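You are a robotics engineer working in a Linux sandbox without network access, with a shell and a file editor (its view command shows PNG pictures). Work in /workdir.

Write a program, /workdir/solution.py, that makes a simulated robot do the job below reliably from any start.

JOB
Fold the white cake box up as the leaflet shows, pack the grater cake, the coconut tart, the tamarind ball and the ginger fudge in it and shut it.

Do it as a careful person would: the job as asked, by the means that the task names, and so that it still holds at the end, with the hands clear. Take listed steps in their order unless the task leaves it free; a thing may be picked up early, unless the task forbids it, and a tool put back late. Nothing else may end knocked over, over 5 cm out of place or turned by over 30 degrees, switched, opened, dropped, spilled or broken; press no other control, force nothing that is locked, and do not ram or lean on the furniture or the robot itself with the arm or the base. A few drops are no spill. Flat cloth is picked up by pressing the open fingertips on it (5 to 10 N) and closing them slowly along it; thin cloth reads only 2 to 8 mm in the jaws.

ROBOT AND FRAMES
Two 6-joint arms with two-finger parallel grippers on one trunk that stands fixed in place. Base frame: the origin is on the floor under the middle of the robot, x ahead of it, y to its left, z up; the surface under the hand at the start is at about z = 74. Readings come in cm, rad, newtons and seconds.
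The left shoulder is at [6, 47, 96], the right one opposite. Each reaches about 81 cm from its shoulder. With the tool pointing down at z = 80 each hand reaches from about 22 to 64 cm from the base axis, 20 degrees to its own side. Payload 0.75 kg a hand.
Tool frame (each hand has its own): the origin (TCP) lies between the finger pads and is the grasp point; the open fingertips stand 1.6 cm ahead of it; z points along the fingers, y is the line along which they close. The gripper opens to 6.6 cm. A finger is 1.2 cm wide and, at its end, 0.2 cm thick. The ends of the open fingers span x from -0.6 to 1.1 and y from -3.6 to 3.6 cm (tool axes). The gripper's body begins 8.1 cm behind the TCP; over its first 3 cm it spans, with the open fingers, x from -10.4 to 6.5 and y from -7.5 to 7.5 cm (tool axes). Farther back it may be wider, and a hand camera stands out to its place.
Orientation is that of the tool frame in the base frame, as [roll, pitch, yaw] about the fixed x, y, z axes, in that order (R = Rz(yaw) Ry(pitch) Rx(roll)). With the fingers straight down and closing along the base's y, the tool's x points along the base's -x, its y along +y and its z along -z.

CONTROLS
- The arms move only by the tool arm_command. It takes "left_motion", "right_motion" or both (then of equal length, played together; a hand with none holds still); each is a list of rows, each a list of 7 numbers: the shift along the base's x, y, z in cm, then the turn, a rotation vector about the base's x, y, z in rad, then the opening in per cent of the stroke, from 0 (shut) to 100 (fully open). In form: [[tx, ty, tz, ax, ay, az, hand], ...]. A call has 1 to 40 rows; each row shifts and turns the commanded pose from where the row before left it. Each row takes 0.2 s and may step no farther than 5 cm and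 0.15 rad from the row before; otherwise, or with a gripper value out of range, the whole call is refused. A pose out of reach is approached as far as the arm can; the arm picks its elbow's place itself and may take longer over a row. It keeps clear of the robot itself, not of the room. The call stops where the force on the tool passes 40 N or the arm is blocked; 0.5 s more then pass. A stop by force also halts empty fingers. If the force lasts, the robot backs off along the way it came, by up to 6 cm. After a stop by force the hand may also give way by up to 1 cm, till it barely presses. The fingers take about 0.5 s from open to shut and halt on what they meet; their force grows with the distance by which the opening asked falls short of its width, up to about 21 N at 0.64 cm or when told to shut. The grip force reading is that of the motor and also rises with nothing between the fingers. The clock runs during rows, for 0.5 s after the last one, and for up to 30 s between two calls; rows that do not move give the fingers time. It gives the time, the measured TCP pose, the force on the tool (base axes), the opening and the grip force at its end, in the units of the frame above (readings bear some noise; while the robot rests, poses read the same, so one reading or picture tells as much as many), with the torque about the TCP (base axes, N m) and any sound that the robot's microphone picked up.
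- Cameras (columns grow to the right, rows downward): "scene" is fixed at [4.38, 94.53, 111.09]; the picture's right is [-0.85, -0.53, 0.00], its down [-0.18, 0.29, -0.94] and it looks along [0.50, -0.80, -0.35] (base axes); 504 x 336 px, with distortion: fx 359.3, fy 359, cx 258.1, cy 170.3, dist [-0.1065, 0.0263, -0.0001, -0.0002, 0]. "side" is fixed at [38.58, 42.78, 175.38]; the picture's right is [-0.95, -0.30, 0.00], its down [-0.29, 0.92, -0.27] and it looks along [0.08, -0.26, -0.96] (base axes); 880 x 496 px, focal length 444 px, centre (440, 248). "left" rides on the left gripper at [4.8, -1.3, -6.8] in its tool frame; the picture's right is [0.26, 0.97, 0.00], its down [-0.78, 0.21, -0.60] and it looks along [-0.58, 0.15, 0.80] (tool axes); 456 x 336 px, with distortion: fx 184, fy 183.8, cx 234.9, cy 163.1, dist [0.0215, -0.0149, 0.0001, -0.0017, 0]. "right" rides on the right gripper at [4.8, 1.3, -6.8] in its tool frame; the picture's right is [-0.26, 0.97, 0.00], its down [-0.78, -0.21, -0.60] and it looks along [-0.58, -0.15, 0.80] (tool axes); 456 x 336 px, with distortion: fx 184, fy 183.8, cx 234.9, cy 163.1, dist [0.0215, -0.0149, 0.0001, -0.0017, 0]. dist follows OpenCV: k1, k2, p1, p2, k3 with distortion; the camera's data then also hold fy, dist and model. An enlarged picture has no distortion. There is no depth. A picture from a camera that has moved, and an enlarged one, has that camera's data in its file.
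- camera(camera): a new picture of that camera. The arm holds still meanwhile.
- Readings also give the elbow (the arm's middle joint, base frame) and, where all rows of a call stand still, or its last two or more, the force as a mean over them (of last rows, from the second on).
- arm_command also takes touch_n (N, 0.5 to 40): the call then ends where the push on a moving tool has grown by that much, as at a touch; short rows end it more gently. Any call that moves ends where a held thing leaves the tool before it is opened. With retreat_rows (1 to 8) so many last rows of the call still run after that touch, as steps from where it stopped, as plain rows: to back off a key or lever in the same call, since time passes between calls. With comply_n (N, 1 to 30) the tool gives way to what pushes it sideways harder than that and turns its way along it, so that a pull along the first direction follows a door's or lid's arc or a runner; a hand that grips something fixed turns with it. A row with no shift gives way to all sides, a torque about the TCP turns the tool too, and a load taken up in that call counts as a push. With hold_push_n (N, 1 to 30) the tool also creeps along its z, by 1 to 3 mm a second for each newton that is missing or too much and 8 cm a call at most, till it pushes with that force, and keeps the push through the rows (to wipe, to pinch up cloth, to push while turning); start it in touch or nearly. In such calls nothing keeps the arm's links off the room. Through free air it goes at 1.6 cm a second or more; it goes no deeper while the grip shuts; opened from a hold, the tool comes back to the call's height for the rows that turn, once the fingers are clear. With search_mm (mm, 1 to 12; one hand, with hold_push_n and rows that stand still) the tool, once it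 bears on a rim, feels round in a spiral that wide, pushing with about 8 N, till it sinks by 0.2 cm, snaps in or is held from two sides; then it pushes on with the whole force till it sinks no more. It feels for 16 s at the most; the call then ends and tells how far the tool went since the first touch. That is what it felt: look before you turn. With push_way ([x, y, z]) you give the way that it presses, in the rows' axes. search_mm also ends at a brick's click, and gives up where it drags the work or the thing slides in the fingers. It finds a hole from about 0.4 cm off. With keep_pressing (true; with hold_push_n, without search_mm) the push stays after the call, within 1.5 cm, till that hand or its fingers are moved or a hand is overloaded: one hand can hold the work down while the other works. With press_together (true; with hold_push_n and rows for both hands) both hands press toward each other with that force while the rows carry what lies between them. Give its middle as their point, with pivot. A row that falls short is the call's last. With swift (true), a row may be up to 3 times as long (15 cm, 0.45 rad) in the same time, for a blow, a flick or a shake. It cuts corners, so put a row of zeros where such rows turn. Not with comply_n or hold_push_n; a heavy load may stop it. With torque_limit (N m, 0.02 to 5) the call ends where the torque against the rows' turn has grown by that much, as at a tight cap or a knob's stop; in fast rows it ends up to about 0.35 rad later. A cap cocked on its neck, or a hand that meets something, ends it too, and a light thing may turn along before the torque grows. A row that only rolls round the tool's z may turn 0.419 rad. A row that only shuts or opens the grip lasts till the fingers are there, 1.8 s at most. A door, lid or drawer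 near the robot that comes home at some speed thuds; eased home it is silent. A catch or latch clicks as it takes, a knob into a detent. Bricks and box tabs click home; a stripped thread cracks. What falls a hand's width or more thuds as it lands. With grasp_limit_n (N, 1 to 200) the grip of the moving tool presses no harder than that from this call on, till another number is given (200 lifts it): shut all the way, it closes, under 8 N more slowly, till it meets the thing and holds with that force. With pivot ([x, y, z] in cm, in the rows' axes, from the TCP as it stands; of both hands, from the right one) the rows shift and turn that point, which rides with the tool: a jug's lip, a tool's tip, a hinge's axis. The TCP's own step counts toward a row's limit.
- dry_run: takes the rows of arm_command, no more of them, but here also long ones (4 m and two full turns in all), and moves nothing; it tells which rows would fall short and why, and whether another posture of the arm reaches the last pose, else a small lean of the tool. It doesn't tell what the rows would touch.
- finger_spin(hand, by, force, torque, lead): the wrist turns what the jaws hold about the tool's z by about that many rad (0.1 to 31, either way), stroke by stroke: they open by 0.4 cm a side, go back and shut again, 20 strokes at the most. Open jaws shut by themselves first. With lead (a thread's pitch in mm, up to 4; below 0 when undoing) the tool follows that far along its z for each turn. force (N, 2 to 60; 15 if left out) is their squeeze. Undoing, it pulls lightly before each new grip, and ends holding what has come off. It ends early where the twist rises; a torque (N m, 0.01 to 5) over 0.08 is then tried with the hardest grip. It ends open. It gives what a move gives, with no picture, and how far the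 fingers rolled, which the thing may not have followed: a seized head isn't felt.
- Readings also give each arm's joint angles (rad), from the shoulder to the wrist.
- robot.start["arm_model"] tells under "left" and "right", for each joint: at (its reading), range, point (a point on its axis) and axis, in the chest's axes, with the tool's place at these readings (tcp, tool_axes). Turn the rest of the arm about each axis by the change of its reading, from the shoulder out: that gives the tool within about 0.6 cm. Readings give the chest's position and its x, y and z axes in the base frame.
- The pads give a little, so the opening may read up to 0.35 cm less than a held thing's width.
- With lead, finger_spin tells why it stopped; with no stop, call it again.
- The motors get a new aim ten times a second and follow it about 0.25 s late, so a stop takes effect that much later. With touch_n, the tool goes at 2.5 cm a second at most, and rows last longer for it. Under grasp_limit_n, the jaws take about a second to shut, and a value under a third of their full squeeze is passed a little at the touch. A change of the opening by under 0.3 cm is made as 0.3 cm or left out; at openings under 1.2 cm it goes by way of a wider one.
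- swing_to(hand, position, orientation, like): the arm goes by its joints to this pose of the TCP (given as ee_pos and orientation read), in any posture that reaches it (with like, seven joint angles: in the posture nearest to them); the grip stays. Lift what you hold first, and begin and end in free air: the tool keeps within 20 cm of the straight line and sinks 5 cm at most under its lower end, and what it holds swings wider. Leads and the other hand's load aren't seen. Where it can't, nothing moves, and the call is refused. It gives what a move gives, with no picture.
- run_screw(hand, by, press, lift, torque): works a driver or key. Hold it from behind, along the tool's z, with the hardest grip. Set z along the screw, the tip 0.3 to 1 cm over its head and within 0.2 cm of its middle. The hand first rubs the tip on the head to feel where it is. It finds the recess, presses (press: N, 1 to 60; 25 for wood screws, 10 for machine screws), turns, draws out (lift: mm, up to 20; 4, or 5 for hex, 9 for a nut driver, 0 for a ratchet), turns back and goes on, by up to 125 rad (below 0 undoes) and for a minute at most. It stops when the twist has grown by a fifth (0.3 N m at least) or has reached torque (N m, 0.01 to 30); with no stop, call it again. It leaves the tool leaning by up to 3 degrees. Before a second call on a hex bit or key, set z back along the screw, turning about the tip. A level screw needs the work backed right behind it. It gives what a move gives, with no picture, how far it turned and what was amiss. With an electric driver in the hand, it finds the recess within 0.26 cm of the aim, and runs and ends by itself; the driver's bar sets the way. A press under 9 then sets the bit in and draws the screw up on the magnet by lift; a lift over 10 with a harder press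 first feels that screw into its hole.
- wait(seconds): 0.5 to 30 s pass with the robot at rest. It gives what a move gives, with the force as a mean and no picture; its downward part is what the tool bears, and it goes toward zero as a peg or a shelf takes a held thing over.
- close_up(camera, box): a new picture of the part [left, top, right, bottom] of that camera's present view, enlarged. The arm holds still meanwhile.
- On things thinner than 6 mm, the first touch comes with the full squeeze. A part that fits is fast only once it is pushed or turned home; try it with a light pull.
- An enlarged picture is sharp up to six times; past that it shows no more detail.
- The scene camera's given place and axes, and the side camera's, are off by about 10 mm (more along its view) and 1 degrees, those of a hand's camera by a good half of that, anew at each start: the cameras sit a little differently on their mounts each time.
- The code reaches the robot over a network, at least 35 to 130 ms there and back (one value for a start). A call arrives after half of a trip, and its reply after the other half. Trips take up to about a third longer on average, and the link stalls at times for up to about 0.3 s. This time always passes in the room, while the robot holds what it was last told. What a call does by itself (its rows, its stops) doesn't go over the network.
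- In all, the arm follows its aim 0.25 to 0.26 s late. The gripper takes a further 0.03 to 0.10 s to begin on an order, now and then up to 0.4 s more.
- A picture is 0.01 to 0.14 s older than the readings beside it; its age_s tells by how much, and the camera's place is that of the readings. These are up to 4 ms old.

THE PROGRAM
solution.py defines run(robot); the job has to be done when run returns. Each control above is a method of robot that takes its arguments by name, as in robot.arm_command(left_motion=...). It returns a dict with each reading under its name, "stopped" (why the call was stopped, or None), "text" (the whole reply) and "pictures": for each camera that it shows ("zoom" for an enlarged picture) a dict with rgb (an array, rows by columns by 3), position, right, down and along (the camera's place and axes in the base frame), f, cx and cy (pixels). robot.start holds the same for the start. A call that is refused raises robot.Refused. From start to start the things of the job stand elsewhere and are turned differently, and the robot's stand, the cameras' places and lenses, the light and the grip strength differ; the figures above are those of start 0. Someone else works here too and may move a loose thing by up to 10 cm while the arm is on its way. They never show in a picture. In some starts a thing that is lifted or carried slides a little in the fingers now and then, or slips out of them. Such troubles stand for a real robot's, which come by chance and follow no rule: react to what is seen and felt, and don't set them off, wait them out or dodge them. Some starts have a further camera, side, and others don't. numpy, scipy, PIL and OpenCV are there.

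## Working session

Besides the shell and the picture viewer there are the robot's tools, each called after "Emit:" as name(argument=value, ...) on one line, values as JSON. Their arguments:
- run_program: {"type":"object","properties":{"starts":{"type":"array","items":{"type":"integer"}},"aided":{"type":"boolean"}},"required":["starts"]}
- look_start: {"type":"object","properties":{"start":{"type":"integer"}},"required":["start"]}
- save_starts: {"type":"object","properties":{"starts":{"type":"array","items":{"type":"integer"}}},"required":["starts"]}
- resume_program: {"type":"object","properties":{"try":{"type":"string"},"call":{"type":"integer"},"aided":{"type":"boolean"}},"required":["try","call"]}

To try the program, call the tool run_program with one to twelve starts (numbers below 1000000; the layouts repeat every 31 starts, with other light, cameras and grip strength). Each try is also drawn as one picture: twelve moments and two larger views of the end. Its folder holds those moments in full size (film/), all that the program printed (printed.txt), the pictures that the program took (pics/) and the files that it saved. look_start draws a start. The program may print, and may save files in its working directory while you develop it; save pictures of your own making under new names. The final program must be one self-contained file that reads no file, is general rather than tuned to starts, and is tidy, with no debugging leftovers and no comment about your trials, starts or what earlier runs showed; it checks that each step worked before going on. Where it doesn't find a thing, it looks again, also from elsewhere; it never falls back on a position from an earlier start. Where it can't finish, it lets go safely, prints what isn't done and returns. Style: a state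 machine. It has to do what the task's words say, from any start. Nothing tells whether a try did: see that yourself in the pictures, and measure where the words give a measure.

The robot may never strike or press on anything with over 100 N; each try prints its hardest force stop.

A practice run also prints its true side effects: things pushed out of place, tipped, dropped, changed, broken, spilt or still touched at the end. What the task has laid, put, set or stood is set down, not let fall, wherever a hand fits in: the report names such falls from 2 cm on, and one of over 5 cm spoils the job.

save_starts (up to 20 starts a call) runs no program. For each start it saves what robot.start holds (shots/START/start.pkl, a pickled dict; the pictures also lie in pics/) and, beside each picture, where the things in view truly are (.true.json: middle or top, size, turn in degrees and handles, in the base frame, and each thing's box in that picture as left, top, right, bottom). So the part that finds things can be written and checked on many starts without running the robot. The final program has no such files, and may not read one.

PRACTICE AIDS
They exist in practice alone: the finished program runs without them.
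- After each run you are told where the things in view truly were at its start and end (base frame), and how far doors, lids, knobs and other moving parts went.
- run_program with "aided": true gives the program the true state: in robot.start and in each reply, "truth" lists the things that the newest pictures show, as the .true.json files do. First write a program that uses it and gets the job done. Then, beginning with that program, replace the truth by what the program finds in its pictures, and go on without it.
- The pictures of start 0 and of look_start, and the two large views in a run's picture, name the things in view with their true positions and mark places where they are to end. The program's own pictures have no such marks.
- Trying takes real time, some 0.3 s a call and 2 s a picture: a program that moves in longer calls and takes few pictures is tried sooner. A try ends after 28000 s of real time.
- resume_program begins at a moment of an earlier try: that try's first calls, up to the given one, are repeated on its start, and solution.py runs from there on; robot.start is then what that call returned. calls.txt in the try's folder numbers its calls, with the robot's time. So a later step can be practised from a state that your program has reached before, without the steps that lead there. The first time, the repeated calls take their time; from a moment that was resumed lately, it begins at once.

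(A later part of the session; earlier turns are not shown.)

Emit:
run_program(starts=[3030,3031,2016,2017,2018,2019,2021,2032,2033,2041], aided=true)

```text
start 3030: the program ran to its end; ended at 1030 s after 706 calls; force stops 0; side effects: none; picture: runs/229_start3030/film.png
truly, at the start (base frame, cm): white cake box middle [39.2, 32.2, 74.1], turned -6.0 degrees; grater cake middle [45.0, 2.1, 75.5], turned -174.0 degrees; white cake box inside top [39.2, 32.3, 74.3], turned -6.0 degrees; coconut tart middle [37.0, 1.8, 75.4], turned -178.0 degrees; tamarind ball middle [45.3, -6.3, 75.7], turned -178.0 degrees; ginger fudge middle [37.3, -6.6, 75.4], turned -98.0 degrees; cooling tray middle [41.2, -2.3, 74.6], turned -178.0 degrees; white cake box front wall middle [38.0, 21.1, 74.1], turned to -0.0 degrees (shut 90.0, open 0.0); white cake box wall top middle [37.7, 18.3, 74.1], turned to -0.0 degrees (shut 90.0, open 0.0); white cake box inner wall middle [37.4, 15.6, 74.1], turned to 0.0 degrees (shut 90.0, open 0.0); white cake box left front ear middle [27.4, 22.1, 74.1], turned to -0.0 degrees (shut 90.0, open 0.0); white cake box left side middle [28.7, 33.3, 74.1], turned to 0.0 degrees (shut 90.0, open 0.0); white cake box right front ear middle [48.5, 19.8, 74.1], turned to -0.0 degrees (shut 90.0, open 0.0); white cake box right side middle [49.8, 31.0, 74.1], turned to 0.0 degrees (shut 90.0, open 0.0); white cake box back wall middle [40.4, 43.2, 74.1], turned to -0.0 degrees (shut 90.0, open 0.0); white cake box left back ear middle [29.9, 44.3, 74.1], turned to 0.0 degrees (shut 90.0, open 0.0)
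truly, at the end (base frame, cm): white cake box middle [35.5, 20.1, 74.1], turned -12.0 degrees; white cake box inside top [35.5, 20.3, 74.3], turned -12.0 degrees; white cake box left back ear middle [31.8, 29.4, 76.6], turned to 89.4 degrees (shut 90.0, open 0.0); white cake box back wall middle [37.2, 28.7, 76.6], turned to 87.6 degrees (shut 90.0, open 0.0); white cake box lid middle [35.6, 20.8, 78.7], turned to 94.7 degrees (shut 90.0, open 0.0); white cake box left lid wing middle [28.4, 22.0, 76.8], turned to 101.7 degrees (shut 90.0, open 0.0); white cake box left side middle [27.5, 21.7, 76.6], turned to 89.7 degrees (shut 90.0, open 0.0); cooling tray middle [41.1, -2.1, 74.6], turned -178.0 degrees; white cake box right lid wing middle [42.7, 19.1, 76.8], turned to 101.9 degrees (shut 90.0, open 0.0); white cake box right side middle [43.5, 18.5, 76.6], turned to 89.7 degrees (shut 90.0, open 0.0); white cake box wall top middle [33.8, 11.9, 79.1], turned to 88.1 degrees (shut 90.0, open 0.0); white cake box lid flap middle [34.0, 12.7, 76.4], turned to 85.0 degrees (shut 90.0, open 0.0); white cake box inner wall middle [33.9, 12.3, 76.7], turned to 91.0 degrees (shut 90.0, open 0.0); white cake box front wall middle [33.7, 11.6, 76.6], turned to 89.4 degrees (shut 90.0, open 0.0)
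truly, parts that move: white cake box front wall turns from 90 (shut) to 0 (open) degrees: -0 at the start, -6.6 to 90.6 on the way, 89.4 at the end; white cake box wall top turns from 90 (shut) to 0 (open) degrees: -0 at the start, -6.9 to 97.4 on the way, 88.1 at the end; white cake box inner wall turns from 90 (shut) to 0 (open) degrees: 0 at the start, -12.4 to 108.6 on the way, 91 at the end; white cake box left front ear turns from 90 (shut) to 0 (open) degrees: -0 at the start, -68.3 to 156.9 on the way, 89.6 at the end; white cake box left side turns from 90 (shut) to 0 (open) degrees: 0 at the start, 0 to 159.6 on the way, 89.7 at the end; white cake box right front ear turns from 90 (shut) to 0 (open) degrees: -0 at the start, -27.8 to 156.6 on the way, 89.6 at the end; white cake box right side turns from 90 (shut) to 0 (open) degrees: 0 at the start, 0 to 148.1 on the way, 89.7 at the end; white cake box back wall turns from 90 (shut) to 0 (open) degrees: -0 at the start, -2.8 to 90.5 on the way, 87.6 at the end

start 3031: the program ran to its end; ended at 1014 s after 677 calls; force stops 0; side effects: none; picture: runs/229_start3031/film.png
truly, at the start (base frame, cm): white cake box middle [40.3, 26.7, 74.1], turned -22.0 degrees; grater cake middle [46.6, -5.3, 75.5], turned -45.0 degrees; white cake box inside top [40.4, 26.9, 74.3], turned -22.0 degrees; coconut tart middle [51.8, -11.3, 75.4], turned -49.0 degrees; tamarind ball middle [52.9, 0.2, 75.7], turned -49.0 degrees; ginger fudge middle [58.2, -5.8, 75.4], turned 31.0 degrees; white cake box left side middle [30.5, 30.7, 74.1], turned to 0.0 degrees (shut 90.0, open 0.0); white cake box front wall middle [36.1, 16.4, 74.1], turned to -0.0 degrees (shut 90.0, open 0.0); white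 cake box wall top middle [35.1, 13.8, 74.1], turned to -0.0 degrees (shut 90.0, open 0.0); white cake box right side middle [50.2, 22.7, 74.1], turned to 0.0 degrees (shut 90.0, open 0.0); white cake box left front ear middle [26.3, 20.3, 74.1], turned to -0.0 degrees (shut 90.0, open 0.0); white cake box back wall middle [44.5, 37.0, 74.1], turned to -0.0 degrees (shut 90.0, open 0.0); white cake box inner wall middle [34.0, 11.3, 74.1], turned to 0.0 degrees (shut 90.0, open 0.0); white cake box left back ear middle [34.7, 41.0, 74.1], turned to 0.0 degrees (shut 90.0, open 0.0); white cake box right front ear middle [45.9, 12.3, 74.1], turned to -0.0 degrees (shut 90.0, open 0.0); white cake box right back ear middle [54.3, 33.0, 74.1], turned to 0.0 degrees (shut 90.0, open 0.0)
truly, at the end (base frame, cm): white cake box middle [35.8, 12.9, 74.1], turned -10.0 degrees; white cake box inside top [35.8, 13.0, 74.3], turned -10.0 degrees; white cake box left back ear middle [31.9, 22.0, 76.6], turned to 89.7 degrees (shut 90.0, open 0.0); white cake box back wall middle [37.4, 21.5, 76.6], turned to 87.6 degrees (shut 90.0, open 0.0); white cake box wall top middle [34.3, 4.6, 79.1], turned to 81.2 degrees (shut 90.0, open 0.0); white cake box lid middle [35.9, 13.5, 78.7], turned to 94.7 degrees (shut 90.0, open 0.0); white cake box front wall middle [34.2, 4.3, 76.6], turned to 89.5 degrees (shut 90.0, open 0.0); white cake box left lid wing middle [28.7, 14.6, 76.8], turned to 102.0 degrees (shut 90.0, open 0.0); white cake box inner wall middle [34.4, 5.0, 76.7], turned to 97.9 degrees (shut 90.0, open 0.0); white cake box left side middle [27.8, 14.3, 76.6], turned to 89.6 degrees (shut 90.0, open 0.0); cooling tray middle [52.8, -5.3, 74.6], turned -48.0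 degrees; white cake box lid flap middle [34.5, 5.5, 76.4], turned to 85.1 degrees (shut 90.0, open 0.0); white cake box right lid wing middle [43.1, 12.0, 76.8], turned to 101.6 degrees (shut 90.0, open 0.0); white cake box right side middle [43.8, 11.4, 76.6], turned to 89.6 degrees (shut 90.0, open 0.0); leaflet middle [71.6, 38.7, 87.3], turned -104.0 degrees
truly, parts that move: white cake box left side turns from 90 (shut) to 0 (open) degrees: 0 at the start, 0 to 159.3 on the way, 89.6 at the end; white cake box front wall turns from 90 (shut) to 0 (open) degrees: -0 at the start, -3.8 to 91.4 on the way, 89.5 at the end; white cake box wall top turns from 90 (shut) to 0 (open) degrees: -0 at the start, -7.9 to 97.4 on the way, 81.2 at the end; white cake box right side turns from 90 (shut) to 0 (open) degrees: 0 at the start, 0 to 148.6 on the way, 89.6 at the end; white cake box left front ear turns from 90 (shut) to 0 (open) degrees: -0 at the start, -67 to 152.5 on the way, 89.6 at the end; white cake box back wall turns from 90 (shut) to 0 (open) degrees: -0 at the start, -2.7 to 90.5 on the way, 87.6 at the end; white cake box inner wall turns from 90 (shut) to 0 (open) degrees: 0 at the start, -13.9 to 109.1 on the way, 97.9 at the end; white cake box left back ear turns from 90 (shut) to 0 (open) degrees: 0 at the start, -67.4 to 155.6 on the way, 89.7 at the end

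start 2016: the program ran to its end; ended at 1055 s after 714 calls; force stops 0; side effects: none; picture: runs/229_start2016/film.png
truly, at the start (base frame, cm): white cake box middle [51.3, 27.0, 74.1], turned 15.0 degrees; grater cake middle [50.0, -5.6, 75.5], turned 148.0 degrees; white cake box inside top [51.2, 27.2, 74.3], turned 15.0 degrees; coconut tart middle [43.5, -0.9, 75.4], turned 144.0 degrees; tamarind ball middle [45.1, -12.4, 75.7], turned 144.0 degrees; ginger fudge middle [38.6, -7.7, 75.4], turned -136.0 degrees; cooling tray middle [44.3, -6.7, 74.6], turned 144.0 degrees; white cake box left side middle [41.0, 24.3, 74.1], turned to 0.0 degrees (shut 90.0, open 0.0); white cake box left back ear middle [38.2, 35.0, 74.1], turned to 0.0 degrees (shut 90.0, open 0.0); white cake box back wall middle [48.4, 37.8, 74.1], turned to -0.0 degrees (shut 90.0, open 0.0); white cake box left front ear middle [44.0, 13.4, 74.1], turned to -0.0 degrees (shut 90.0, open 0.0); white cake box front wall middle [54.2, 16.3, 74.1], turned to -0.0 degrees (shut 90.0, open 0.0); white cake box left lid wing middle [36.3, 45.8, 74.1], turned to 0.0 degrees (shut 90.0, open 0.0); white cake box wall top middle [54.9, 13.6, 74.1], turned to -0.0 degrees (shut 90.0, open 0.0); white cake box lid middle [45.6, 48.0, 74.1], turned to 0.0 degrees (shut 90.0, open 0.0); white cake box right side middle [61.5, 29.8, 74.1], turned to 0.0 degrees (shut 90.0, open 0.0)
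truly, at the end (base frame, cm): white cake box middle [41.7, 19.0, 74.1], turned -11.0 degrees; white cake box inside top [41.7, 19.2, 74.3], turned -11.0 degrees; white cake box left back ear middle [38.0, 28.3, 76.6], turned to 89.4 degrees (shut 90.0, open 0.0); white cake box back wall middle [43.4, 27.6, 76.6], turned to 87.6 degrees (shut 90.0, open 0.0); cooling tray middle [45.2, -5.5, 74.6], turned 143.0 degrees; white cake box left lid wing middle [34.6, 20.9, 76.8], turned to 101.7 degrees (shut 90.0, open 0.0); white cake box lid middle [41.8, 19.7, 78.7], turned to 94.7 degrees (shut 90.0, open 0.0); white cake box left side middle [33.7, 20.6, 76.6], turned to 89.9 degrees (shut 90.0, open 0.0); white cake box right lid wing middle [48.9, 18.0, 76.8], turned to 102.0 degrees (shut 90.0, open 0.0); white cake box wall top middle [40.1, 10.8, 79.1], turned to 81.8 degrees (shut 90.0, open 0.0); white cake box right side middle [49.7, 17.4, 76.6], turned to 89.7 degrees (shut 90.0, open 0.0); white cake box lid flap middle [40.2, 11.6, 76.4], turned to 85.0 degrees (shut 90.0, open 0.0); white cake box inner wall middle [40.1, 11.2, 76.7], turned to 97.3 degrees (shut 90.0, open 0.0); white cake box front wall middle [40.0, 10.5, 76.6], turned to 89.5 degrees (shut 90.0, open 0.0)
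truly, parts that move: white cake box left side turns from 90 (shut) to 0 (open) degrees: 0 at the start, 0 to 152.4 on the way, 89.9 at the end; white cake box left back ear turns from 90 (shut) to 0 (open) degrees: 0 at the start, -44.2 to 158.1 on the way, 89.4 at the end; white cake box back wall turns from 90 (shut) to 0 (open) degrees: -0 at the start, -2.8 to 90.6 on the way, 87.6 at the end; white cake box left front ear turns from 90 (shut) to 0 (open) degrees: -0 at the start, -43.8 to 158.5 on the way, 89.6 at the end; white cake box front wall turns from 90 (shut) to 0 (open) degrees: -0 at the start, -7 to 90.7 on the way, 89.5 at the end; white cake box left lid wing turns from 90 (shut) to 0 (open) degrees: 0 at the start, 0 to 171.3 on the way, 101.7 at the end; white cake box wall top turns from 90 (shut) to 0 (open) degrees: -0 at the start, -5.1 to 97.3 on the way, 81.8 at the end; white cake box lid turns from 90 (shut) to 0 (open) degrees: 0 at the start, -0.9 to 94.7 on the way, 94.7 at the end

start 2017: the program ran to its end; ended at 1026 s after 706 calls; force stops 0; side effects: none; picture: runs/229_start2017/film.png
truly, at the start (base frame, cm): white cake box middle [37.5, 20.8, 74.1], turned -33.0 degrees; grater cake middle [46.3, -12.5, 75.5], turned 18.0 degrees; white cake box inside top [37.6, 21.0, 74.3], turned -33.0 degrees; coconut tart middle [54.0, -10.5, 75.4], turned 14.0 degrees; tamarind ball middle [44.2, -4.4, 75.7], turned 14.0 degrees; ginger fudge middle [51.9, -2.4, 75.4], turned 94.0 degrees; pump piston middle [50.0, -80.0, 81.9], turned -90.0 degrees; new valve middle [35.0, -72.0, 75.0], turned -90.0 degrees; white cake box back wall middle [43.5, 30.2, 74.1], turned to -0.0 degrees (shut 90.0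, open 0.0); white cake box left back ear middle [34.6, 35.9, 74.1], turned to 0.0 degrees (shut 90.0, open 0.0); white cake box left side middle [28.6, 26.6, 74.1], turned to 0.0 degrees (shut 90.0, open 0.0); white cake box right back ear middle [52.4, 24.4, 74.1], turned to 0.0 degrees (shut 90.0, open 0.0); white cake box right side middle [46.5, 15.1, 74.1], turned to 0.0 degrees (shut 90.0, open 0.0); cracked valve middle [27.0, -63.0, 75.0], turned -90.0 degrees; white cake box lid middle [49.2, 39.1, 74.1], turned to 0.0 degrees (shut 90.0, open 0.0); white cake box front wall middle [31.5, 11.5, 74.1], turned to -0.0 degrees (shut 90.0, open 0.0)
truly, at the end (base frame, cm): white cake box middle [36.4, 12.4, 74.1], turned -12.0 degrees; white cake box inside top [36.4, 12.5, 74.3], turned -12.0 degrees; white cake box left back ear middle [32.9, 21.7, 76.6], turned to 89.4 degrees (shut 90.0, open 0.0); white cake box back wall middle [38.3, 20.9, 76.6], turned to 87.6 degrees (shut 90.0, open 0.0); cooling tray middle [49.1, -7.8, 74.6], turned 15.0 degrees; white cake box wall top middle [34.6, 4.2, 79.1], turned to 86.7 degrees (shut 90.0, open 0.0); white cake box front wall middle [34.6, 3.9, 76.6], turned to 89.4 degrees (shut 90.0, open 0.0); white cake box lid middle [36.6, 13.1, 78.7], turned to 94.7 degrees (shut 90.0, open 0.0); white cake box inner wall middle [34.7, 4.6, 76.7], turned to 92.5 degrees (shut 90.0, open 0.0); white cake box left lid wing middle [29.4, 14.4, 76.8], turned to 102.0 degrees (shut 90.0, open 0.0); white cake box lid flap middle [34.8, 5.0, 76.4], turned to 85.0 degrees (shut 90.0, open 0.0); white cake box left side middle [28.4, 14.1, 76.6], turned to 89.6 degrees (shut 90.0, open 0.0); white cake box left front ear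 middle [29.5, 5.3, 76.6], turned to 89.6 degrees (shut 90.0, open 0.0); white cake box right lid wing middle [43.9, 11.2, 76.8], turned to 93.4 degrees (shut 90.0, open 0.0); white cake box right side middle [44.4, 10.6, 76.6], turned to 89.7 degrees (shut 90.0, open 0.0); leaflet middle [73.5, 33.6, 87.3], turned -101.0 degrees
truly, parts that move: white cake box back wall turns from 90 (shut) to 0 (open) degrees: -0 at the start, -2.7 to 90.5 on the way, 87.6 at the end; white cake box left back ear turns from 90 (shut) to 0 (open) degrees: 0 at the start, -30.1 to 156.3 on the way, 89.4 at the end; white cake box left side turns from 90 (shut) to 0 (open) degrees: 0 at the start, 0 to 148.7 on the way, 89.6 at the end; white cake box right back ear turns from 90 (shut) to 0 (open) degrees: 0 at the start, -27.9 to 161 on the way, 89.4 at the end; white cake box right side turns from 90 (shut) to 0 (open) degrees: 0 at the start, 0 to 148.3 on the way, 89.7 at the end; white cake box lid turns from 90 (shut) to 0 (open) degrees: 0 at the start, 0 to 94.7 on the way, 94.7 at the end; white cake box front wall turns from 90 (shut) to 0 (open) degrees: -0 at the start, -2 to 90.5 on the way, 89.4 at the end; white cake box left lid wing turns from 90 (shut) to 0 (open) degrees: 0 at the start, 0 to 172 on the way, 102 at the end

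start 2018: the program ran to its end; ended at 1157 s after 770 calls; force stops 1, the hardest at 40 N; side effects: none; picture: runs/229_start2018/film.png
truly, at the start (base frame, cm): white cake box middle [51.9, 30.7, 74.1], turned -27.0 degrees; grater cake middle [50.8, 1.3, 75.5], turned -138.0 degrees; white cake box inside top [52.0, 30.8, 74.3], turned -27.0 degrees; coconut tart middle [44.5, -3.6, 75.4], turned -142.0 degrees; tamarind ball middle [56.0, -5.3, 75.7], turned -142.0 degrees; ginger fudge middle [49.7, -10.2, 75.4], turned -62.0 degrees; cooling tray middle [50.2, -4.5, 74.6], turned -142.0 degrees; white cake box left front ear middle [37.4, 25.5, 74.1], turned to -0.0 degrees (shut 90.0, open 0.0); white cake box wall top middle [45.6, 18.3, 74.1], turned to -0.0 degrees (shut 90.0, open 0.0); white cake box front wall middle [46.8, 20.8, 74.1], turned to -0.0 degrees (shut 90.0, open 0.0); white cake box inner wall middle [44.3, 15.8, 74.1], turned to 0.0 degrees (shut 90.0, open 0.0); white cake box left side middle [42.5, 35.5, 74.1], turned to 0.0 degrees (shut 90.0, open 0.0); white cake box right front ear middle [56.2, 15.8, 74.1], turned to -0.0 degrees (shut 90.0, open 0.0); white cake box left back ear middle [47.6, 45.3, 74.1], turned to 0.0 degrees (shut 90.0, open 0.0); white cake box right side middle [61.4, 25.8, 74.1], turned to 0.0 degrees (shut 90.0, open 0.0); white cake box back wall middle [57.0, 40.5, 74.1], turned to -0.0 degrees (shut 90.0, open 0.0)
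truly, at the end (base frame, cm): white cake box middle [39.9, 18.0, 74.1], turned -11.0 degrees; white cake box inside top [39.9, 18.1, 74.3], turned -11.0 degrees; white cake box left back ear middle [36.2, 27.2, 76.6], turned to 89.5 degrees (shut 90.0, open 0.0); white cake box back wall middle [41.6, 26.6, 76.6], turned to 87.6 degrees (shut 90.0, open 0.0); white cake box left lid wing middle [32.8, 19.9, 76.8], turned to 101.7 degrees (shut 90.0, open 0.0); white cake box lid middle [40.0, 18.7, 78.7], turned to 94.7 degrees (shut 90.0, open 0.0); white cake box left side middle [31.8, 19.6, 76.6], turned to 89.6 degrees (shut 90.0, open 0.0); cooling tray middle [50.2, -4.2, 74.6], turned -142.0 degrees; white cake box right lid wing middle [47.1, 17.0, 76.8], turned to 101.5 degrees (shut 90.0, open 0.0); white cake box right side middle [47.9, 16.3, 76.6], turned to 89.7 degrees (shut 90.0, open 0.0); white cake box wall top middle [38.2, 9.8, 79.1], turned to 87.0 degrees (shut 90.0, open 0.0); white cake box lid flap middle [38.4, 10.6, 76.4], turned to 85.0 degrees (shut 90.0, open 0.0); white cake box inner wall middle [38.3, 10.2, 76.7], turned to 92.1 degrees (shut 90.0, open 0.0); white cake box front wall middle [38.1, 9.5, 76.6], turned to 89.4 degrees (shut 90.0, open 0.0); cracked valve middle [37.0, -53.0, 75.0], turned -90.0 degrees
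truly, parts that move: white cake box left front ear turns from 90 (shut) to 0 (open) degrees: -0 at the start, -46.3 to 157.1 on the way, 89.6 at the end; white cake box wall top turns from 90 (shut) to 0 (open) degrees: -0 at the start, -5.3 to 97.3 on the way, 87 at the end; white cake box front wall turns from 90 (shut) to 0 (open) degrees: -0 at the start, -5.6 to 90.6 on the way, 89.4 at the end; white cake box inner wall turns from 90 (shut) to 0 (open) degrees: 0 at the start, -12 to 109.8 on the way, 92.1 at the end; white cake box left side turns from 90 (shut) to 0 (open) degrees: 0 at the start, 0 to 153 on the way, 89.6 at the end; white cake box right front ear turns from 90 (shut) to 0 (open) degrees: -0 at the start, -33.4 to 160.6 on the way, 89.6 at the end; white cake box left back ear turns from 90 (shut) to 0 (open) degrees: 0 at the start, -46.7 to 157.8 on the way, 89.5 at the end; white cake box right side turns from 90 (shut) to 0 (open) degrees: 0 at the start, 0 to 149.7 on the way, 89.7 at the end

start 2019: the program ran to its end; ended at 951 s after 648 calls; force stops 0; side effects: none; picture: runs/229_start2019/film.png
truly, at the start (base frame, cm): white cake box middle [47.5, 29.6, 74.1], turned -20.0 degrees; grater cake middle [51.9, -15.6, 75.5], turned -52.0 degrees; white cake box inside top [47.5, 29.8, 74.3], turned -20.0 degrees; coconut tart middle [56.4, -22.2, 75.4], turned -56.0 degrees; tamarind ball middle [58.9, -10.9, 75.7], turned -56.0 degrees; ginger fudge middle [63.4, -17.5, 75.4], turned 24.0 degrees; new valve middle [45.0, -72.0, 75.0], turned -90.0 degrees; cracked valve middle [37.0, -63.0, 75.0], turned -90.0 degrees; pump piston middle [60.0, -80.0, 81.9], turned -90.0 degrees; white cake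 box left front ear middle [33.7, 22.7, 74.1], turned to -0.0 degrees (shut 90.0, open 0.0); white cake box front wall middle [43.6, 19.1, 74.1], turned to -0.0 degrees (shut 90.0, open 0.0); white cake box wall top middle [42.7, 16.5, 74.1], turned to -0.0 degrees (shut 90.0, open 0.0); pump head plate middle [38.0, -97.0, 74.6], turned -90.0 degrees; white cake box inner wall middle [41.7, 14.0, 74.1], turned to 0.0 degrees (shut 90.0, open 0.0); white cake box left side middle [37.5, 33.3, 74.1], turned to 0.0 degrees (shut 90.0, open 0.0); white cake box right front ear middle [53.6, 15.4, 74.1], turned to -0.0 degrees (shut 90.0, open 0.0)
truly, at the end (base frame, cm): white cake box middle [41.3, 9.6, 74.1], turned -11.0 degrees; grater cake middle [44.8, 10.6, 75.4], turned -11.0 degrees; white cake box inside top [41.3, 9.8, 74.3], turned -11.0 degrees; coconut tart middle [37.7, 6.9, 75.3], turned -26.0 degrees; tamarind ball middle [43.8, 6.0, 75.6], turned -26.0 degrees; ginger fudge middle [38.6, 13.5, 75.3], turned 78.0 degrees; white cake box wall top middle [39.6, 1.4, 79.1], turned to 85.4 degrees (shut 90.0, open 0.0); white cake box front wall middle [39.6, 1.1, 76.6], turned to 89.4 degrees (shut 90.0, open 0.0); white cake box inner wall middle [39.7, 1.8, 76.7], turned to 93.8 degrees (shut 90.0, open 0.0); white cake box left back ear middle [37.6, 18.9, 76.6], turned to 89.4 degrees (shut 90.0, open 0.0); white cake box right front ear middle [44.8, 0.4, 76.6], turned to 89.6 degrees (shut 90.0, open 0.0); white cake box left front ear middle [34.5, 2.5, 76.6], turned to 89.6 degrees (shut 90.0, open 0.0); white cake box lid flap middle [39.8, 2.3, 76.4], turned to 85.0 degrees (shut 90.0, open 0.0); white cake box back wall middle [43.0, 18.2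, 76.6], turned to 87.6 degrees (shut 90.0, open 0.0); cooling tray middle [57.8, -16.8, 74.6], turned -56.0 degrees; white cake box right back ear middle [48.2, 16.8, 76.6], turned to 89.5 degrees (shut 90.0, open 0.0)
truly, parts that move: white cake box left front ear turns from 90 (shut) to 0 (open) degrees: -0 at the start, -43 to 159.5 on the way, 89.6 at the end; white cake box front wall turns from 90 (shut) to 0 (open) degrees: -0 at the start, -2.2 to 90.7 on the way, 89.4 at the end; white cake box wall top turns from 90 (shut) to 0 (open) degrees: -0 at the start, -5.3 to 97.3 on the way, 85.4 at the end; white cake box inner wall turns from 90 (shut) to 0 (open) degrees: 0 at the start, -12.4 to 109.6 on the way, 93.8 at the end; white cake box left side turns from 90 (shut) to 0 (open) degrees: 0 at the start, 0 to 152.2 on the way, 89.9 at the end; white cake box right front ear turns from 90 (shut) to 0 (open) degrees: -0 at the start, -26.6 to 156.6 on the way, 89.6 at the end; white cake box right side turns from 90 (shut) to 0 (open) degrees: 0 at the start, 0 to 147.5 on the way, 89.6 at the end; white cake box left back ear turns from 90 (shut) to 0 (open) degrees: 0 at the start, -43.4 to 158.9 on the way, 89.4 at the end

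start 2021: the program ran to its end; ended at 1017 s after 675 calls; force stops 0; side effects: none; picture: runs/229_start2021/film.png
truly, at the start (base frame, cm): white cake box middle [40.2, 28.1, 74.1], turned 16.0 degrees; grater cake middle [50.7, -15.4, 75.5], turned 70.0 degrees; white cake box inside top [40.1, 28.2, 74.3], turned 16.0 degrees; coconut tart middle [54.0, -8.0, 75.4], turned 66.0 degrees; tamarind ball middle [43.1, -11.9, 75.7], turned 66.0 degrees; ginger fudge middle [46.3, -4.6, 75.4], turned 146.0 degrees; white cake box left front ear middle [33.1, 14.3, 74.1], turned to -0.0 degrees (shut 90.0, open 0.0); white cake box left side middle [30.0, 25.1, 74.1], turned to -0.0 degrees (shut 90.0, open 0.0); cooling tray middle [48.5, -10.0, 74.6], turned 66.0 degrees; white cake box front wall middle [43.3, 17.4, 74.1], turned to -0.0 degrees (shut 90.0, open 0.0); white cake box wall top middle [44.0, 14.7, 74.1], turned to -0.0 degrees (shut 90.0, open 0.0); white cake box inner wall middle [44.8, 12.1, 74.1], turned to -0.0 degrees (shut 90.0, open 0.0); white cake box left back ear middle [26.9, 35.8, 74.1], turned to 0.0 degrees (shut 90.0, open 0.0); white cake box right front ear middle [53.5, 20.2, 74.1], turned to -0.0 degrees (shut 90.0, open 0.0); white cake box right side middle [50.4, 31.0, 74.1], turned to -0.0 degrees (shut 90.0, open 0.0); white cake box back wall middle [37.1, 38.8, 74.1], turned to -0.0 degrees (shut 90.0, open 0.0)
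truly, at the end (base frame, cm): white cake box middle [39.1, 13.9, 74.1], turned -14.0 degrees; white cake box inside top [39.1, 14.1, 74.3], turned -14.0 degrees; white cake box left back ear middle [35.9, 23.3, 76.6], turned to 89.4 degrees (shut 90.0, open 0.0); white cake box back wall middle [41.2, 22.4, 76.6], turned to 87.6 degrees (shut 90.0, open 0.0); cooling tray middle [47.2, -10.1, 74.6], turned 66.0 degrees; white cake box left lid wing middle [32.1, 16.1, 76.8], turned to 101.9 degrees (shut 90.0, open 0.0); white cake box lid middle [39.3, 14.6, 78.7], turned to 94.7 degrees (shut 90.0, open 0.0); white cake box left side middle [31.2, 15.9, 76.6], turned to 89.6 degrees (shut 90.0, open 0.0); white cake box wall top middle [37.1, 5.8, 79.1], turned to 86.8 degrees (shut 90.0, open 0.0); white cake box front wall middle [37.0, 5.5, 76.6], turned to 89.4 degrees (shut 90.0, open 0.0); white cake box inner wall middle [37.2, 6.2, 76.7], turned to 92.4 degrees (shut 90.0, open 0.0); white cake box lid flap middle [37.3, 6.6, 76.4], turned to 85.0 degrees (shut 90.0, open 0.0); white cake box right lid wing middle [46.3, 12.6, 76.8], turned to 101.9 degrees (shut 90.0, open 0.0); white cake box right side middle [47.0, 11.9, 76.6], turned to 89.6 degrees (shut 90.0, open 0.0)
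truly, parts that move: white cake box left front ear turns from 90 (shut) to 0 (open) degrees: -0 at the start, -47.8 to 157.3 on the way, 89.6 at the end; white cake box left side turns from 90 (shut) to 0 (open) degrees: -0 at the start, -0 to 153.4 on the way, 89.6 at the end; white cake box front wall turns from 90 (shut) to 0 (open) degrees: -0 at the start, -6.6 to 90.9 on the way, 89.4 at the end; white cake box wall top turns from 90 (shut) to 0 (open) degrees: -0 at the start, -5.5 to 96.7 on the way, 86.8 at the end; white cake box inner wall turns from 90 (shut) to 0 (open) degrees: -0 at the start, -12.8 to 108.9 on the way, 92.4 at the end; white cake box left back ear turns from 90 (shut) to 0 (open) degrees: 0 at the start, -48.2 to 154.1 on the way, 89.4 at the end; white cake box right front ear turns from 90 (shut) to 0 (open) degrees: -0 at the start, -26 to 160.4 on the way, 89.6 at the end; white cake box right side turns from 90 (shut) to 0 (open) degrees: -0 at the start, -0 to 147.3 on the way, 89.6 at the end

start 2032: the program ran to its end; ended at 1126 s after 751 calls; force stops 3, the hardest at 47 N; side effects: none; picture: runs/229_start2032/film.png
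truly, at the start (base frame, cm): white cake box middle [39.9, 36.6, 74.1], turned -8.0 degrees; grater cake middle [58.3, 1.3, 75.5], turned 156.0 degrees; white cake box inside top [39.9, 36.8, 74.3], turned -8.0 degrees; coconut tart middle [51.2, 5.1, 75.4], turned 152.0 degrees; tamarind ball middle [54.3, -6.1, 75.7], turned 152.0 degrees; ginger fudge middle [47.3, -2.3, 75.4], turned -128.0 degrees; new valve middle [35.0, -72.0, 75.0], turned -90.0 degrees; cracked valve middle [27.0, -63.0, 75.0], turned -90.0 degrees; pump piston middle [50.0, -80.0, 81.9], turned -90.0 degrees; white cake box left side middle [29.4, 38.1, 74.1], turned to 0.0 degrees (shut 90.0, open 0.0); white cake box front wall middle [38.4, 25.6, 74.1], turned to -0.0 degrees (shut 90.0, open 0.0); white cake box left front ear middle [27.9, 26.9, 74.1], turned to -0.0 degrees (shut 90.0, open 0.0); white cake box wall top middle [38.0, 22.9, 74.1], turned to -0.0 degrees (shut 90.0, open 0.0); white cake box inner wall middle [37.6, 20.1, 74.1], turned to 0.0 degrees (shut 90.0, open 0.0); white cake box back wall middle [41.4, 47.7, 74.1], turned to -0.0 degrees (shut 90.0, open 0.0); white cake box right side middle [50.4, 35.2, 74.1], turned to 0.0 degrees (shut 90.0, open 0.0)
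truly, at the end (base frame, cm): white cake box middle [35.7, 13.9, 74.1], turned -9.0 degrees; white cake box inside top [35.7, 14.0, 74.3], turned -9.0 degrees; white cake box back wall middle [37.1, 22.5, 76.6], turned to 87.6 degrees (shut 90.0, open 0.0); white cake box wall top middle [34.4, 5.6, 79.1], turned to 86.7 degrees (shut 90.0, open 0.0); white cake box lid middle [35.8, 14.6, 78.7], turned to 94.7 degrees (shut 90.0, open 0.0); white cake box front wall middle [34.3, 5.3, 76.6], turned to 89.4 degrees (shut 90.0, open 0.0); white cake box inner wall middle [34.4, 6.0, 76.7], turned to 92.5 degrees (shut 90.0, open 0.0); white cake box left lid wing middle [28.5, 15.5, 76.8], turned to 101.3 degrees (shut 90.0, open 0.0); white cake box lid flap middle [34.5, 6.4, 76.4], turned to 85.0 degrees (shut 90.0, open 0.0); white cake box left side middle [27.6, 15.2, 76.6], turned to 89.7 degrees (shut 90.0, open 0.0); cooling tray middle [53.0, 0.2, 74.6], turned 151.0 degrees; white cake box right lid wing middle [43.3, 13.1, 76.8], turned to 91.3 degrees (shut 90.0, open 0.0); white cake box right side middle [43.8, 12.5, 76.6], turned to 89.6 degrees (shut 90.0, open 0.0); leaflet middle [69.5, 40.8, 87.3], turned -98.0 degrees
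truly, parts that move: white cake box left side turns from 90 (shut) to 0 (open) degrees: 0 at the start, 0 to 153.4 on the way, 89.7 at the end; white cake box front wall turns from 90 (shut) to 0 (open) degrees: -0 at the start, -5.9 to 91.3 on the way, 89.4 at the end; white cake box left front ear turns from 90 (shut) to 0 (open) degrees: -0 at the start, -47.2 to 156.7 on the way, 89.6 at the end; white cake box wall top turns from 90 (shut) to 0 (open) degrees: -0 at the start, -6.7 to 97.2 on the way, 86.7 at the end; white cake box inner wall turns from 90 (shut) to 0 (open) degrees: 0 at the start, -10.7 to 109.6 on the way, 92.5 at the end; white cake box back wall turns from 90 (shut) to 0 (open) degrees: -0 at the start, -2.7 to 91.2 on the way, 87.6 at the end; white cake box right side turns from 90 (shut) to 0 (open) degrees: 0 at the start, 0 to 145.6 on the way, 89.6 at the end; white cake box left back ear turns from 90 (shut) to 0 (open) degrees: 0 at the start, -47.6 to 156.3 on the way, 89.4 at the end

start 2033: the program ran to its end; ended at 989 s after 681 calls; force stops 0; side effects: none; picture: runs/229_start2033/film.png
truly, at the start (base frame, cm): white cake box middle [52.9, 35.3, 74.1], turned -8.0 degrees; grater cake middle [52.9, 2.2, 75.5], turned -160.0 degrees; white cake box inside top [53.0, 35.5, 74.3], turned -8.0 degrees; coconut tart middle [45.2, 0.1, 75.4], turned -164.0 degrees; tamarind ball middle [55.2, -5.9, 75.7], turned -164.0 degrees; ginger fudge middle [47.5, -8.0, 75.4], turned -84.0 degrees; white cake box left front ear middle [40.9, 25.7, 74.1], turned to -0.0 degrees (shut 90.0, open 0.0); white cake box left side middle [42.4, 36.8, 74.1], turned to 0.0 degrees (shut 90.0, open 0.0);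 white cake box front wall middle [51.4, 24.3, 74.1], turned to -0.0 degrees (shut 90.0, open 0.0); white cake box wall top middle [51.0, 21.5, 74.1], turned to -0.0 degrees (shut 90.0, open 0.0); white cake box inner wall middle [50.6, 18.8, 74.1], turned to 0.0 degrees (shut 90.0, open 0.0); cooling tray middle [50.2, -2.9, 74.6], turned -164.0 degrees; white cake box left back ear middle [44.0, 47.8, 74.1], turned to 0.0 degrees (shut 90.0, open 0.0); white cake box right front ear middle [61.8, 22.7, 74.1], turned to -0.0 degrees (shut 90.0, open 0.0); white cake box back wall middle [54.5, 46.3, 74.1], turned to -0.0 degrees (shut 90.0, open 0.0); white cake box right side middle [63.5, 33.8, 74.1], turned to 0.0 degrees (shut 90.0, open 0.0)
truly, at the end (base frame, cm): white cake box middle [43.8, 18.7, 74.1], turned -10.0 degrees; white cake box inside top [43.8, 18.9, 74.3], turned -10.0 degrees; white cake box left back ear middle [39.9, 27.8, 76.6], turned to 89.7 degrees (shut 90.0, open 0.0); white cake box back wall middle [45.3, 27.3, 76.6], turned to 87.6 degrees (shut 90.0, open 0.0); white cake box left lid wing middle [36.3, 20.5, 76.8], turned to 90.1 degrees (shut 90.0, open 0.0); white cake box left side middle [35.8, 20.1, 76.6], turned to 89.7 degrees (shut 90.0, open 0.0); white cake box lid middle [43.9, 19.4, 78.7], turned to 94.7 degrees (shut 90.0, open 0.0); cooling tray middle [50.0, -2.5, 74.6], turned -164.0 degrees; white cake box right lid wing middle [51.3, 17.8, 76.8], turned to 95.0 degrees (shut 90.0, open 0.0); white cake box wall top middle [42.3, 10.5, 79.1], turned to 81.4 degrees (shut 90.0, open 0.0); white cake box right side middle [51.8, 17.3, 76.6], turned to 89.6 degrees (shut 90.0, open 0.0); white cake box lid flap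 middle [42.5, 11.3, 76.4], turned to 85.0 degrees (shut 90.0, open 0.0); white cake box inner wall middle [42.4, 10.8, 76.7], turned to 97.7 degrees (shut 90.0, open 0.0); white cake box front wall middle [42.3, 10.1, 76.6], turned to 89.5 degrees (shut 90.0, open 0.0); cracked valve middle [42.0, -53.0, 75.0], turned -90.0 degrees
truly, parts that move: white cake box left front ear turns from 90 (shut) to 0 (open) degrees: -0 at the start, -27.8 to 156.6 on the way, 89.6 at the end; white cake box left side turns from 90 (shut) to 0 (open) degrees: 0 at the start, 0 to 147.9 on the way, 89.7 at the end; white cake box front wall turns from 90 (shut) to 0 (open) degrees: -0 at the start, -6 to 91.2 on the way, 89.5 at the end; white cake box wall top turns from 90 (shut) to 0 (open) degrees: -0 at the start, -6.7 to 97.5 on the way, 81.4 at the end; white cake box inner wall turns from 90 (shut) to 0 (open) degrees: 0 at the start, -13.7 to 109.2 on the way, 97.7 at the end; white cake box left back ear turns from 90 (shut) to 0 (open) degrees: 0 at the start, -27.8 to 160 on the way, 89.7 at the end; white cake box right front ear turns from 90 (shut) to 0 (open) degrees: -0 at the start, -20.6 to 159.2 on the way, 89.6 at the end; white cake box back wall turns from 90 (shut) to 0 (open) degrees: -0 at the start, -2.7 to 90.5 on the way, 87.6 at the end

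start 2041: the program ran to its end; ended at 986 s after 686 calls; force stops 1, the hardest at 40 N; side effects: none; picture: runs/229_start2041/film.png
truly, at the start (base frame, cm): white cake box middle [37.9, 23.9, 74.1], turned -13.0 degrees; grater cake middle [54.6, -6.3, 75.5], turned -166.0 degrees; white cake box inside top [38.0, 24.0, 74.3], turned -13.0 degrees; coconut tart middle [46.8, -7.8, 75.4], turned -170.0 degrees; tamarind ball middle [56.2, -14.6, 75.7], turned -170.0 degrees; ginger fudge middle [48.3, -16.0, 75.4], turned -90.0 degrees; white cake box front wall middle [35.4, 13.0, 74.1], turned to -0.0 degrees (shut 90.0, open 0.0); white cake box wall top middle [34.7, 10.3, 74.1], turned to -0.0 degrees (shut 90.0, open 0.0); white cake box left front ear middle [25.0, 15.4, 74.1], turned to -0.0 degrees (shut 90.0, open 0.0); white cake box inner wall middle [34.1, 7.6, 74.1], turned to 0.0 degrees (shut 90.0, open 0.0); white cake box left side middle [27.6, 26.3, 74.1], turned to 0.0 degrees (shut 90.0, open 0.0); cooling tray middle [51.5, -11.2, 74.6], turned -170.0 degrees; white cake box right front ear middle [45.7, 10.5, 74.1], turned to -0.0 degrees (shut 90.0, open 0.0); white cake box right side middle [48.3, 21.4, 74.1], turned to 0.0 degrees (shut 90.0, open 0.0); white cake box back wall middle [40.5, 34.7, 74.1], turned to -0.0 degrees (shut 90.0, open 0.0); white cake box left back ear middle [30.2, 37.1, 74.1], turned to 0.0 degrees (shut 90.0, open 0.0)
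truly, at the end (base frame, cm): white cake box middle [35.3, 12.2, 74.1], turned -12.0 degrees; grater cake middle [39.1, 12.4, 75.4], turned -102.0 degrees; white cake box inside top [35.3, 12.4, 74.3], turned -12.0 degrees; coconut tart middle [31.7, 9.0, 75.3], turned -138.0 degrees; tamarind ball middle [38.0, 8.0, 75.6], turned -142.0 degrees; ginger fudge middle [33.2, 15.4, 75.3], turned -102.0 degrees; white cake box left back ear middle [31.8, 21.5, 76.6], turned to 89.4 degrees (shut 90.0, open 0.0); white cake box back wall middle [37.1, 20.8, 76.6], turned to 87.6 degrees (shut 90.0, open 0.0); white cake box wall top middle [33.5, 4.0, 79.1], turned to 87.4 degrees (shut 90.0, open 0.0); cooling tray middle [51.5, -11.2, 74.6], turned -170.0 degrees; white cake box right back ear middle [42.4, 19.2, 76.6], turned to 89.5 degrees (shut 90.0, open 0.0); white cake box right front ear middle [38.6, 2.9, 76.6], turned to 89.6 degrees (shut 90.0, open 0.0); white cake box front wall middle [33.5, 3.7, 76.6], turned to 89.4 degrees (shut 90.0, open 0.0); white cake box inner wall middle [33.6, 4.4, 76.7], turned to 91.8 degrees (shut 90.0, open 0.0); white cake box lid middle [35.4, 12.9, 78.7], turned to 94.7 degrees (shut 90.0, open 0.0); white cake box lid flap middle [33.7, 4.8, 76.4], turned to 85.0 degrees (shut 90.0, open 0.0)
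truly, parts that move: white cake box front wall turns from 90 (shut) to 0 (open) degrees: -0 at the start, -4.2 to 91.2 on the way, 89.4 at the end; white cake box wall top turns from 90 (shut) to 0 (open) degrees: -0 at the start, -6.4 to 97.6 on the way, 87.4 at the end; white cake box left front ear turns from 90 (shut) to 0 (open) degrees: -0 at the start, -48.2 to 156.8 on the way, 89.6 at the end; white cake box inner wall turns from 90 (shut) to 0 (open) degrees: 0 at the start, -13.7 to 106.2 on the way, 91.8 at the end; white cake box left side turns from 90 (shut) to 0 (open) degrees: 0 at the start, 0 to 153.7 on the way, 89.6 at the end; white cake box right front ear turns from 90 (shut) to 0 (open) degrees: -0 at the start, -19.6 to 157.7 on the way, 89.6 at the end; white cake box right side turns from 90 (shut) to 0 (open) degrees: 0 at the start, 0 to 145 on the way, 89.6 at the end; white cake box back wall turns from 90 (shut) to 0 (open) degrees: -0 at the start, -2.7 to 90.6 on the way, 87.6 at the end
```

```bash
cd /workdir && cat > tools/sb.sh <<'EOF'
#!/bin/bash
for d in /workdir/runs/$1_*; do echo "== ${d##*start}"; awk '/^   bias/{b=$0} /^[a-zG][a-z_ ]*: |^EXC|^Gave/{print substr($0,1,100), "|", substr(b,8)}' $d/out.txt; done
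EOF
chmod +x tools/sb.sh; tools/sb.sh 229
```

```text
== 2016
== 2017
pack coconut tart: the coconut tart has been moved |  [-0.1  0.2  0.2] [-0.2 -0.   0.3]
== 2018
raise_wing left lid wing: stopped in row 2 (left hand): the force on the tool passed its limit at 40 |  [ 0.5 -0.2  0.5] [-0.1  0.3 -0.4]
raise_flap lid flap: the lid flap was missed |  [ 0.4  0.3 -0.3] [-0.   0.3  0.2]
== 2019
== 2021
== 2032
raise_wing left lid wing: stopped in row 2 (left hand): the force on the tool passed its limit at 47 |  [-0.4  0.3  0.3] [ 0.4 -0.   0.5]
raise_wing left lid wing: stopped in row 2 (left hand): the force on the tool passed its limit at 40 |  [-0.2 -0.2  0.3] [0.1 0.5 0.3]
raise_wing left lid wing: stopped in row 2 (left hand): the force on the tool passed its limit at 42 |  [ 0.2 -0.5  0.5] [ 0.3 -0.2  0. ]
== 2033
== 2041
raise_wing left lid wing: stopped in row 2 (left hand): the force on the tool passed its limit at 40 |  [-0.  -0.1  0.4] [ 0.1 -0.1  0.1]
pack ginger fudge: the ginger fudge has been moved |  [ 0.5 -0.1 -0. ] [-0.  -0.3 -0.1]
== 3030
== 3031
```

```bash
cd /workdir && diff -rq src /tmp/src_d; grep -v '^   bias' runs/229_start2032/trace.txt | awk '/raise_wing left/{p=1} p' | head -14 | cut -c1-130; echo; for s in 3031 2016; do grep -v '^   bias' runs/229_start$s/trace.txt | awk '/raise_wing left/{p=1} /pack grater/{p=0} p' | grep -E '\| r|^[0-9]+ r[a-z]+_' | awk -F'|' '{split($1,a," "); printf "%s %s%s; ", a[1], a[2], $2}' | cut -c1-1300; echo; done
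```

```text
Files src/core.py and /tmp/src_d/core.py differ
Files src/job.py and /tmp/src_d/job.py differ
Files src/machine.py and /tmp/src_d/machine.py differ
Files src/ways.py and /tmp/src_d/ways.py differ
432 raise_wing left lid wing t659
433 7r l w6.58 (-3.3 13.9 15.8) (3.3 13.9 15.7) F -12 3 -1
434 12r r w0.00 (-0.0 -2.3 6.1) F 0 -1 4
438 0.87 0.3s (37.4 10.6 -19) d[ 0.4 -0.4  0.1] -1
439 2r r w0.00 (0.2 -1.9 7.1) F 0 -2 -6
r [61, 28, 1] m0.28
440 4r r w0.00 (-0.0 -2.2 1.8) F 1 5 4
441 2r r w0.00 (-0.0 -1.8 1.5) F -3 -18 4
442 8rP r w0.00 (0.0 -1.4 1.2) F -3 -17 14
443 9r l w6.58 (-14.9 23.4 6.4) (-9.0 23.0 9.2) F 1 0 5 | r (0.0 -1.3 1.2) -2 -14 13
447 0.88 0.3s (37.7 11.0 -18) d[ 0.5 -0.5  0. ] -0
448 2r l w6.58 (-14.6 23.3 5.9) (-8.6 22.9 8.7) F -8 2 3 | r (-0.0 -1.8 1.2) -2 -13 15
l [24, 10, 10, 0] m0.33
449 3r l w6.61 (-12.3 24.1 0.5) (-6.3 23.7 3.2) F -12 -1 14 | r (-0.0 -1.7 1.2) 0 -8 13

437 raise_wing; 448 9r r (0.1 -1.6 1.1) -3 -9 14; 453 2r r (-0.1 -2.1 1.1) -3 -8 12; 454 3r r (-0.1 -2.1 1.1) -2 -8 14; 455 2r r (-0.1 -2.1 1.1) -3 -8 13; 456 12r r (0.0 -1.9 1.1) -2 -9 14; 457 10r r (0.0 -1.9 1.1) -3 -9 14; 458 6rP r (0.0 -1.9 1.1) -2 -7 14; 459 14r r (0.0 -1.8 1.1) -2 -5 14; 460 5rP r (0.1 -1.8 1.1) -1 -4 15; 461 9rP r (0.2 -1.8 1.1) -2 -9 14; 462 10rP r (0.2 -1.8 1.1) -1 -10 14; 463 11rP r (0.2 -1.8 1.1) 0 -2 14; 465 12r r (0.2 -1.7 1.1) 0 -3 14; 469 raise_flap; 470 16r r (-0.1 -2.1 1.1) 0 -4 14; 475 2r r (-0.1 -2.1 1.1) -1 -2 14; 476 3r r (-0.1 -2.1 1.1) 0 -3 14; 477 2r r (-0.1 -2.1 1.1) 0 -3 14; 478 12r r (-0.1 -2.1 1.1) 0 -4 14; 479 10r r (-0.1 -2.0 1.1) 0 -6 14; 480 6rP r (-0.1 -2.0 1.1) -2 -4 14; 481 11r r (-0.1 -2.0 1.1) -1 -3 14; 482 5r r (-0.1 -2.0 1.1) 0 -3 14; 486 raise_back; 487 6r r (-0.2 -2.2 1.1) -1 -3 14; 492 2r r (-0.2 -2.1 1.1) -1 -3 14;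 493 4r r (-0.2 -2.1 1.1) 0 -1 14; 494 2r r (-0.2 -2.1 1.1) -1 -1 14; 495 22r r (-0.2 -2.1 1.1) -1 -1 14; 500 19r r (-0.2 -1.9 1.1) 0 -2 13; 

474 raise_wing; 485 9r r (0.1 -1.3 0.2) -3 -13 14; 490 2r r (-0.1 -1.9 0.2) -2 -12 14; 491 3r r (-0.1 -1.9 0.2) -2 -10 12; 492 2r r (-0.1 -1.9 0.2) -2 -9 14; 493 12r r (0.0 -1.7 0.2) -1 -9 13; 494 10r r (-0.0 -1.7 0.2) -1 -8 13; 495 6rP r (-0.1 -1.6 0.2) -1 -6 12; 496 14r r (-0.0 -1.6 0.2) -1 -4 12; 497 5rP r (0.0 -1.6 0.2) -2 -8 15; 498 9rP r (0.1 -1.5 0.2) -1 -6 13; 499 10rP r (0.2 -1.5 0.2) 0 -3 12; 500 11rP r (0.2 -1.5 0.2) 0 -7 15; 502 12r r (0.2 -1.5 0.2) 0 -5 13; 506 raise_flap; 507 15r r (-0.1 -1.8 0.2) 0 -5 14; 512 2r r (-0.2 -1.8 0.2) 0 -6 13; 513 3r r (-0.2 -1.8 0.2) 0 -6 14; 514 2r r (-0.2 -1.8 0.2) 0 -6 14; 515 12r r (-0.2 -1.8 0.2) 0 -6 13; 516 10r r (-0.2 -1.8 0.2) 0 -6 14; 517 6rP r (-0.2 -1.8 0.2) 0 -4 12; 518 11r r (-0.1 -1.8 0.2) 0 -2 14; 519 5r r (-0.1 -1.8 0.2) 0 -2 14; 523 raise_back; 524 6r r (-0.2 -1.8 0.2) 2 -2 13; 529 2r r (-0.2 -1.8 0.2) 1 -3 13; 530 4r r (-0.2 -1.8 0.2) 0 -2 12; 531 2r r (-0.2 -1.8 0.2) 1 -1 13; 532 22r r (-0.2 -1.8 0.2) 0 -5 14; 537 19r r (-0.2 -1.9 0.2) 0 -5 14; 
```

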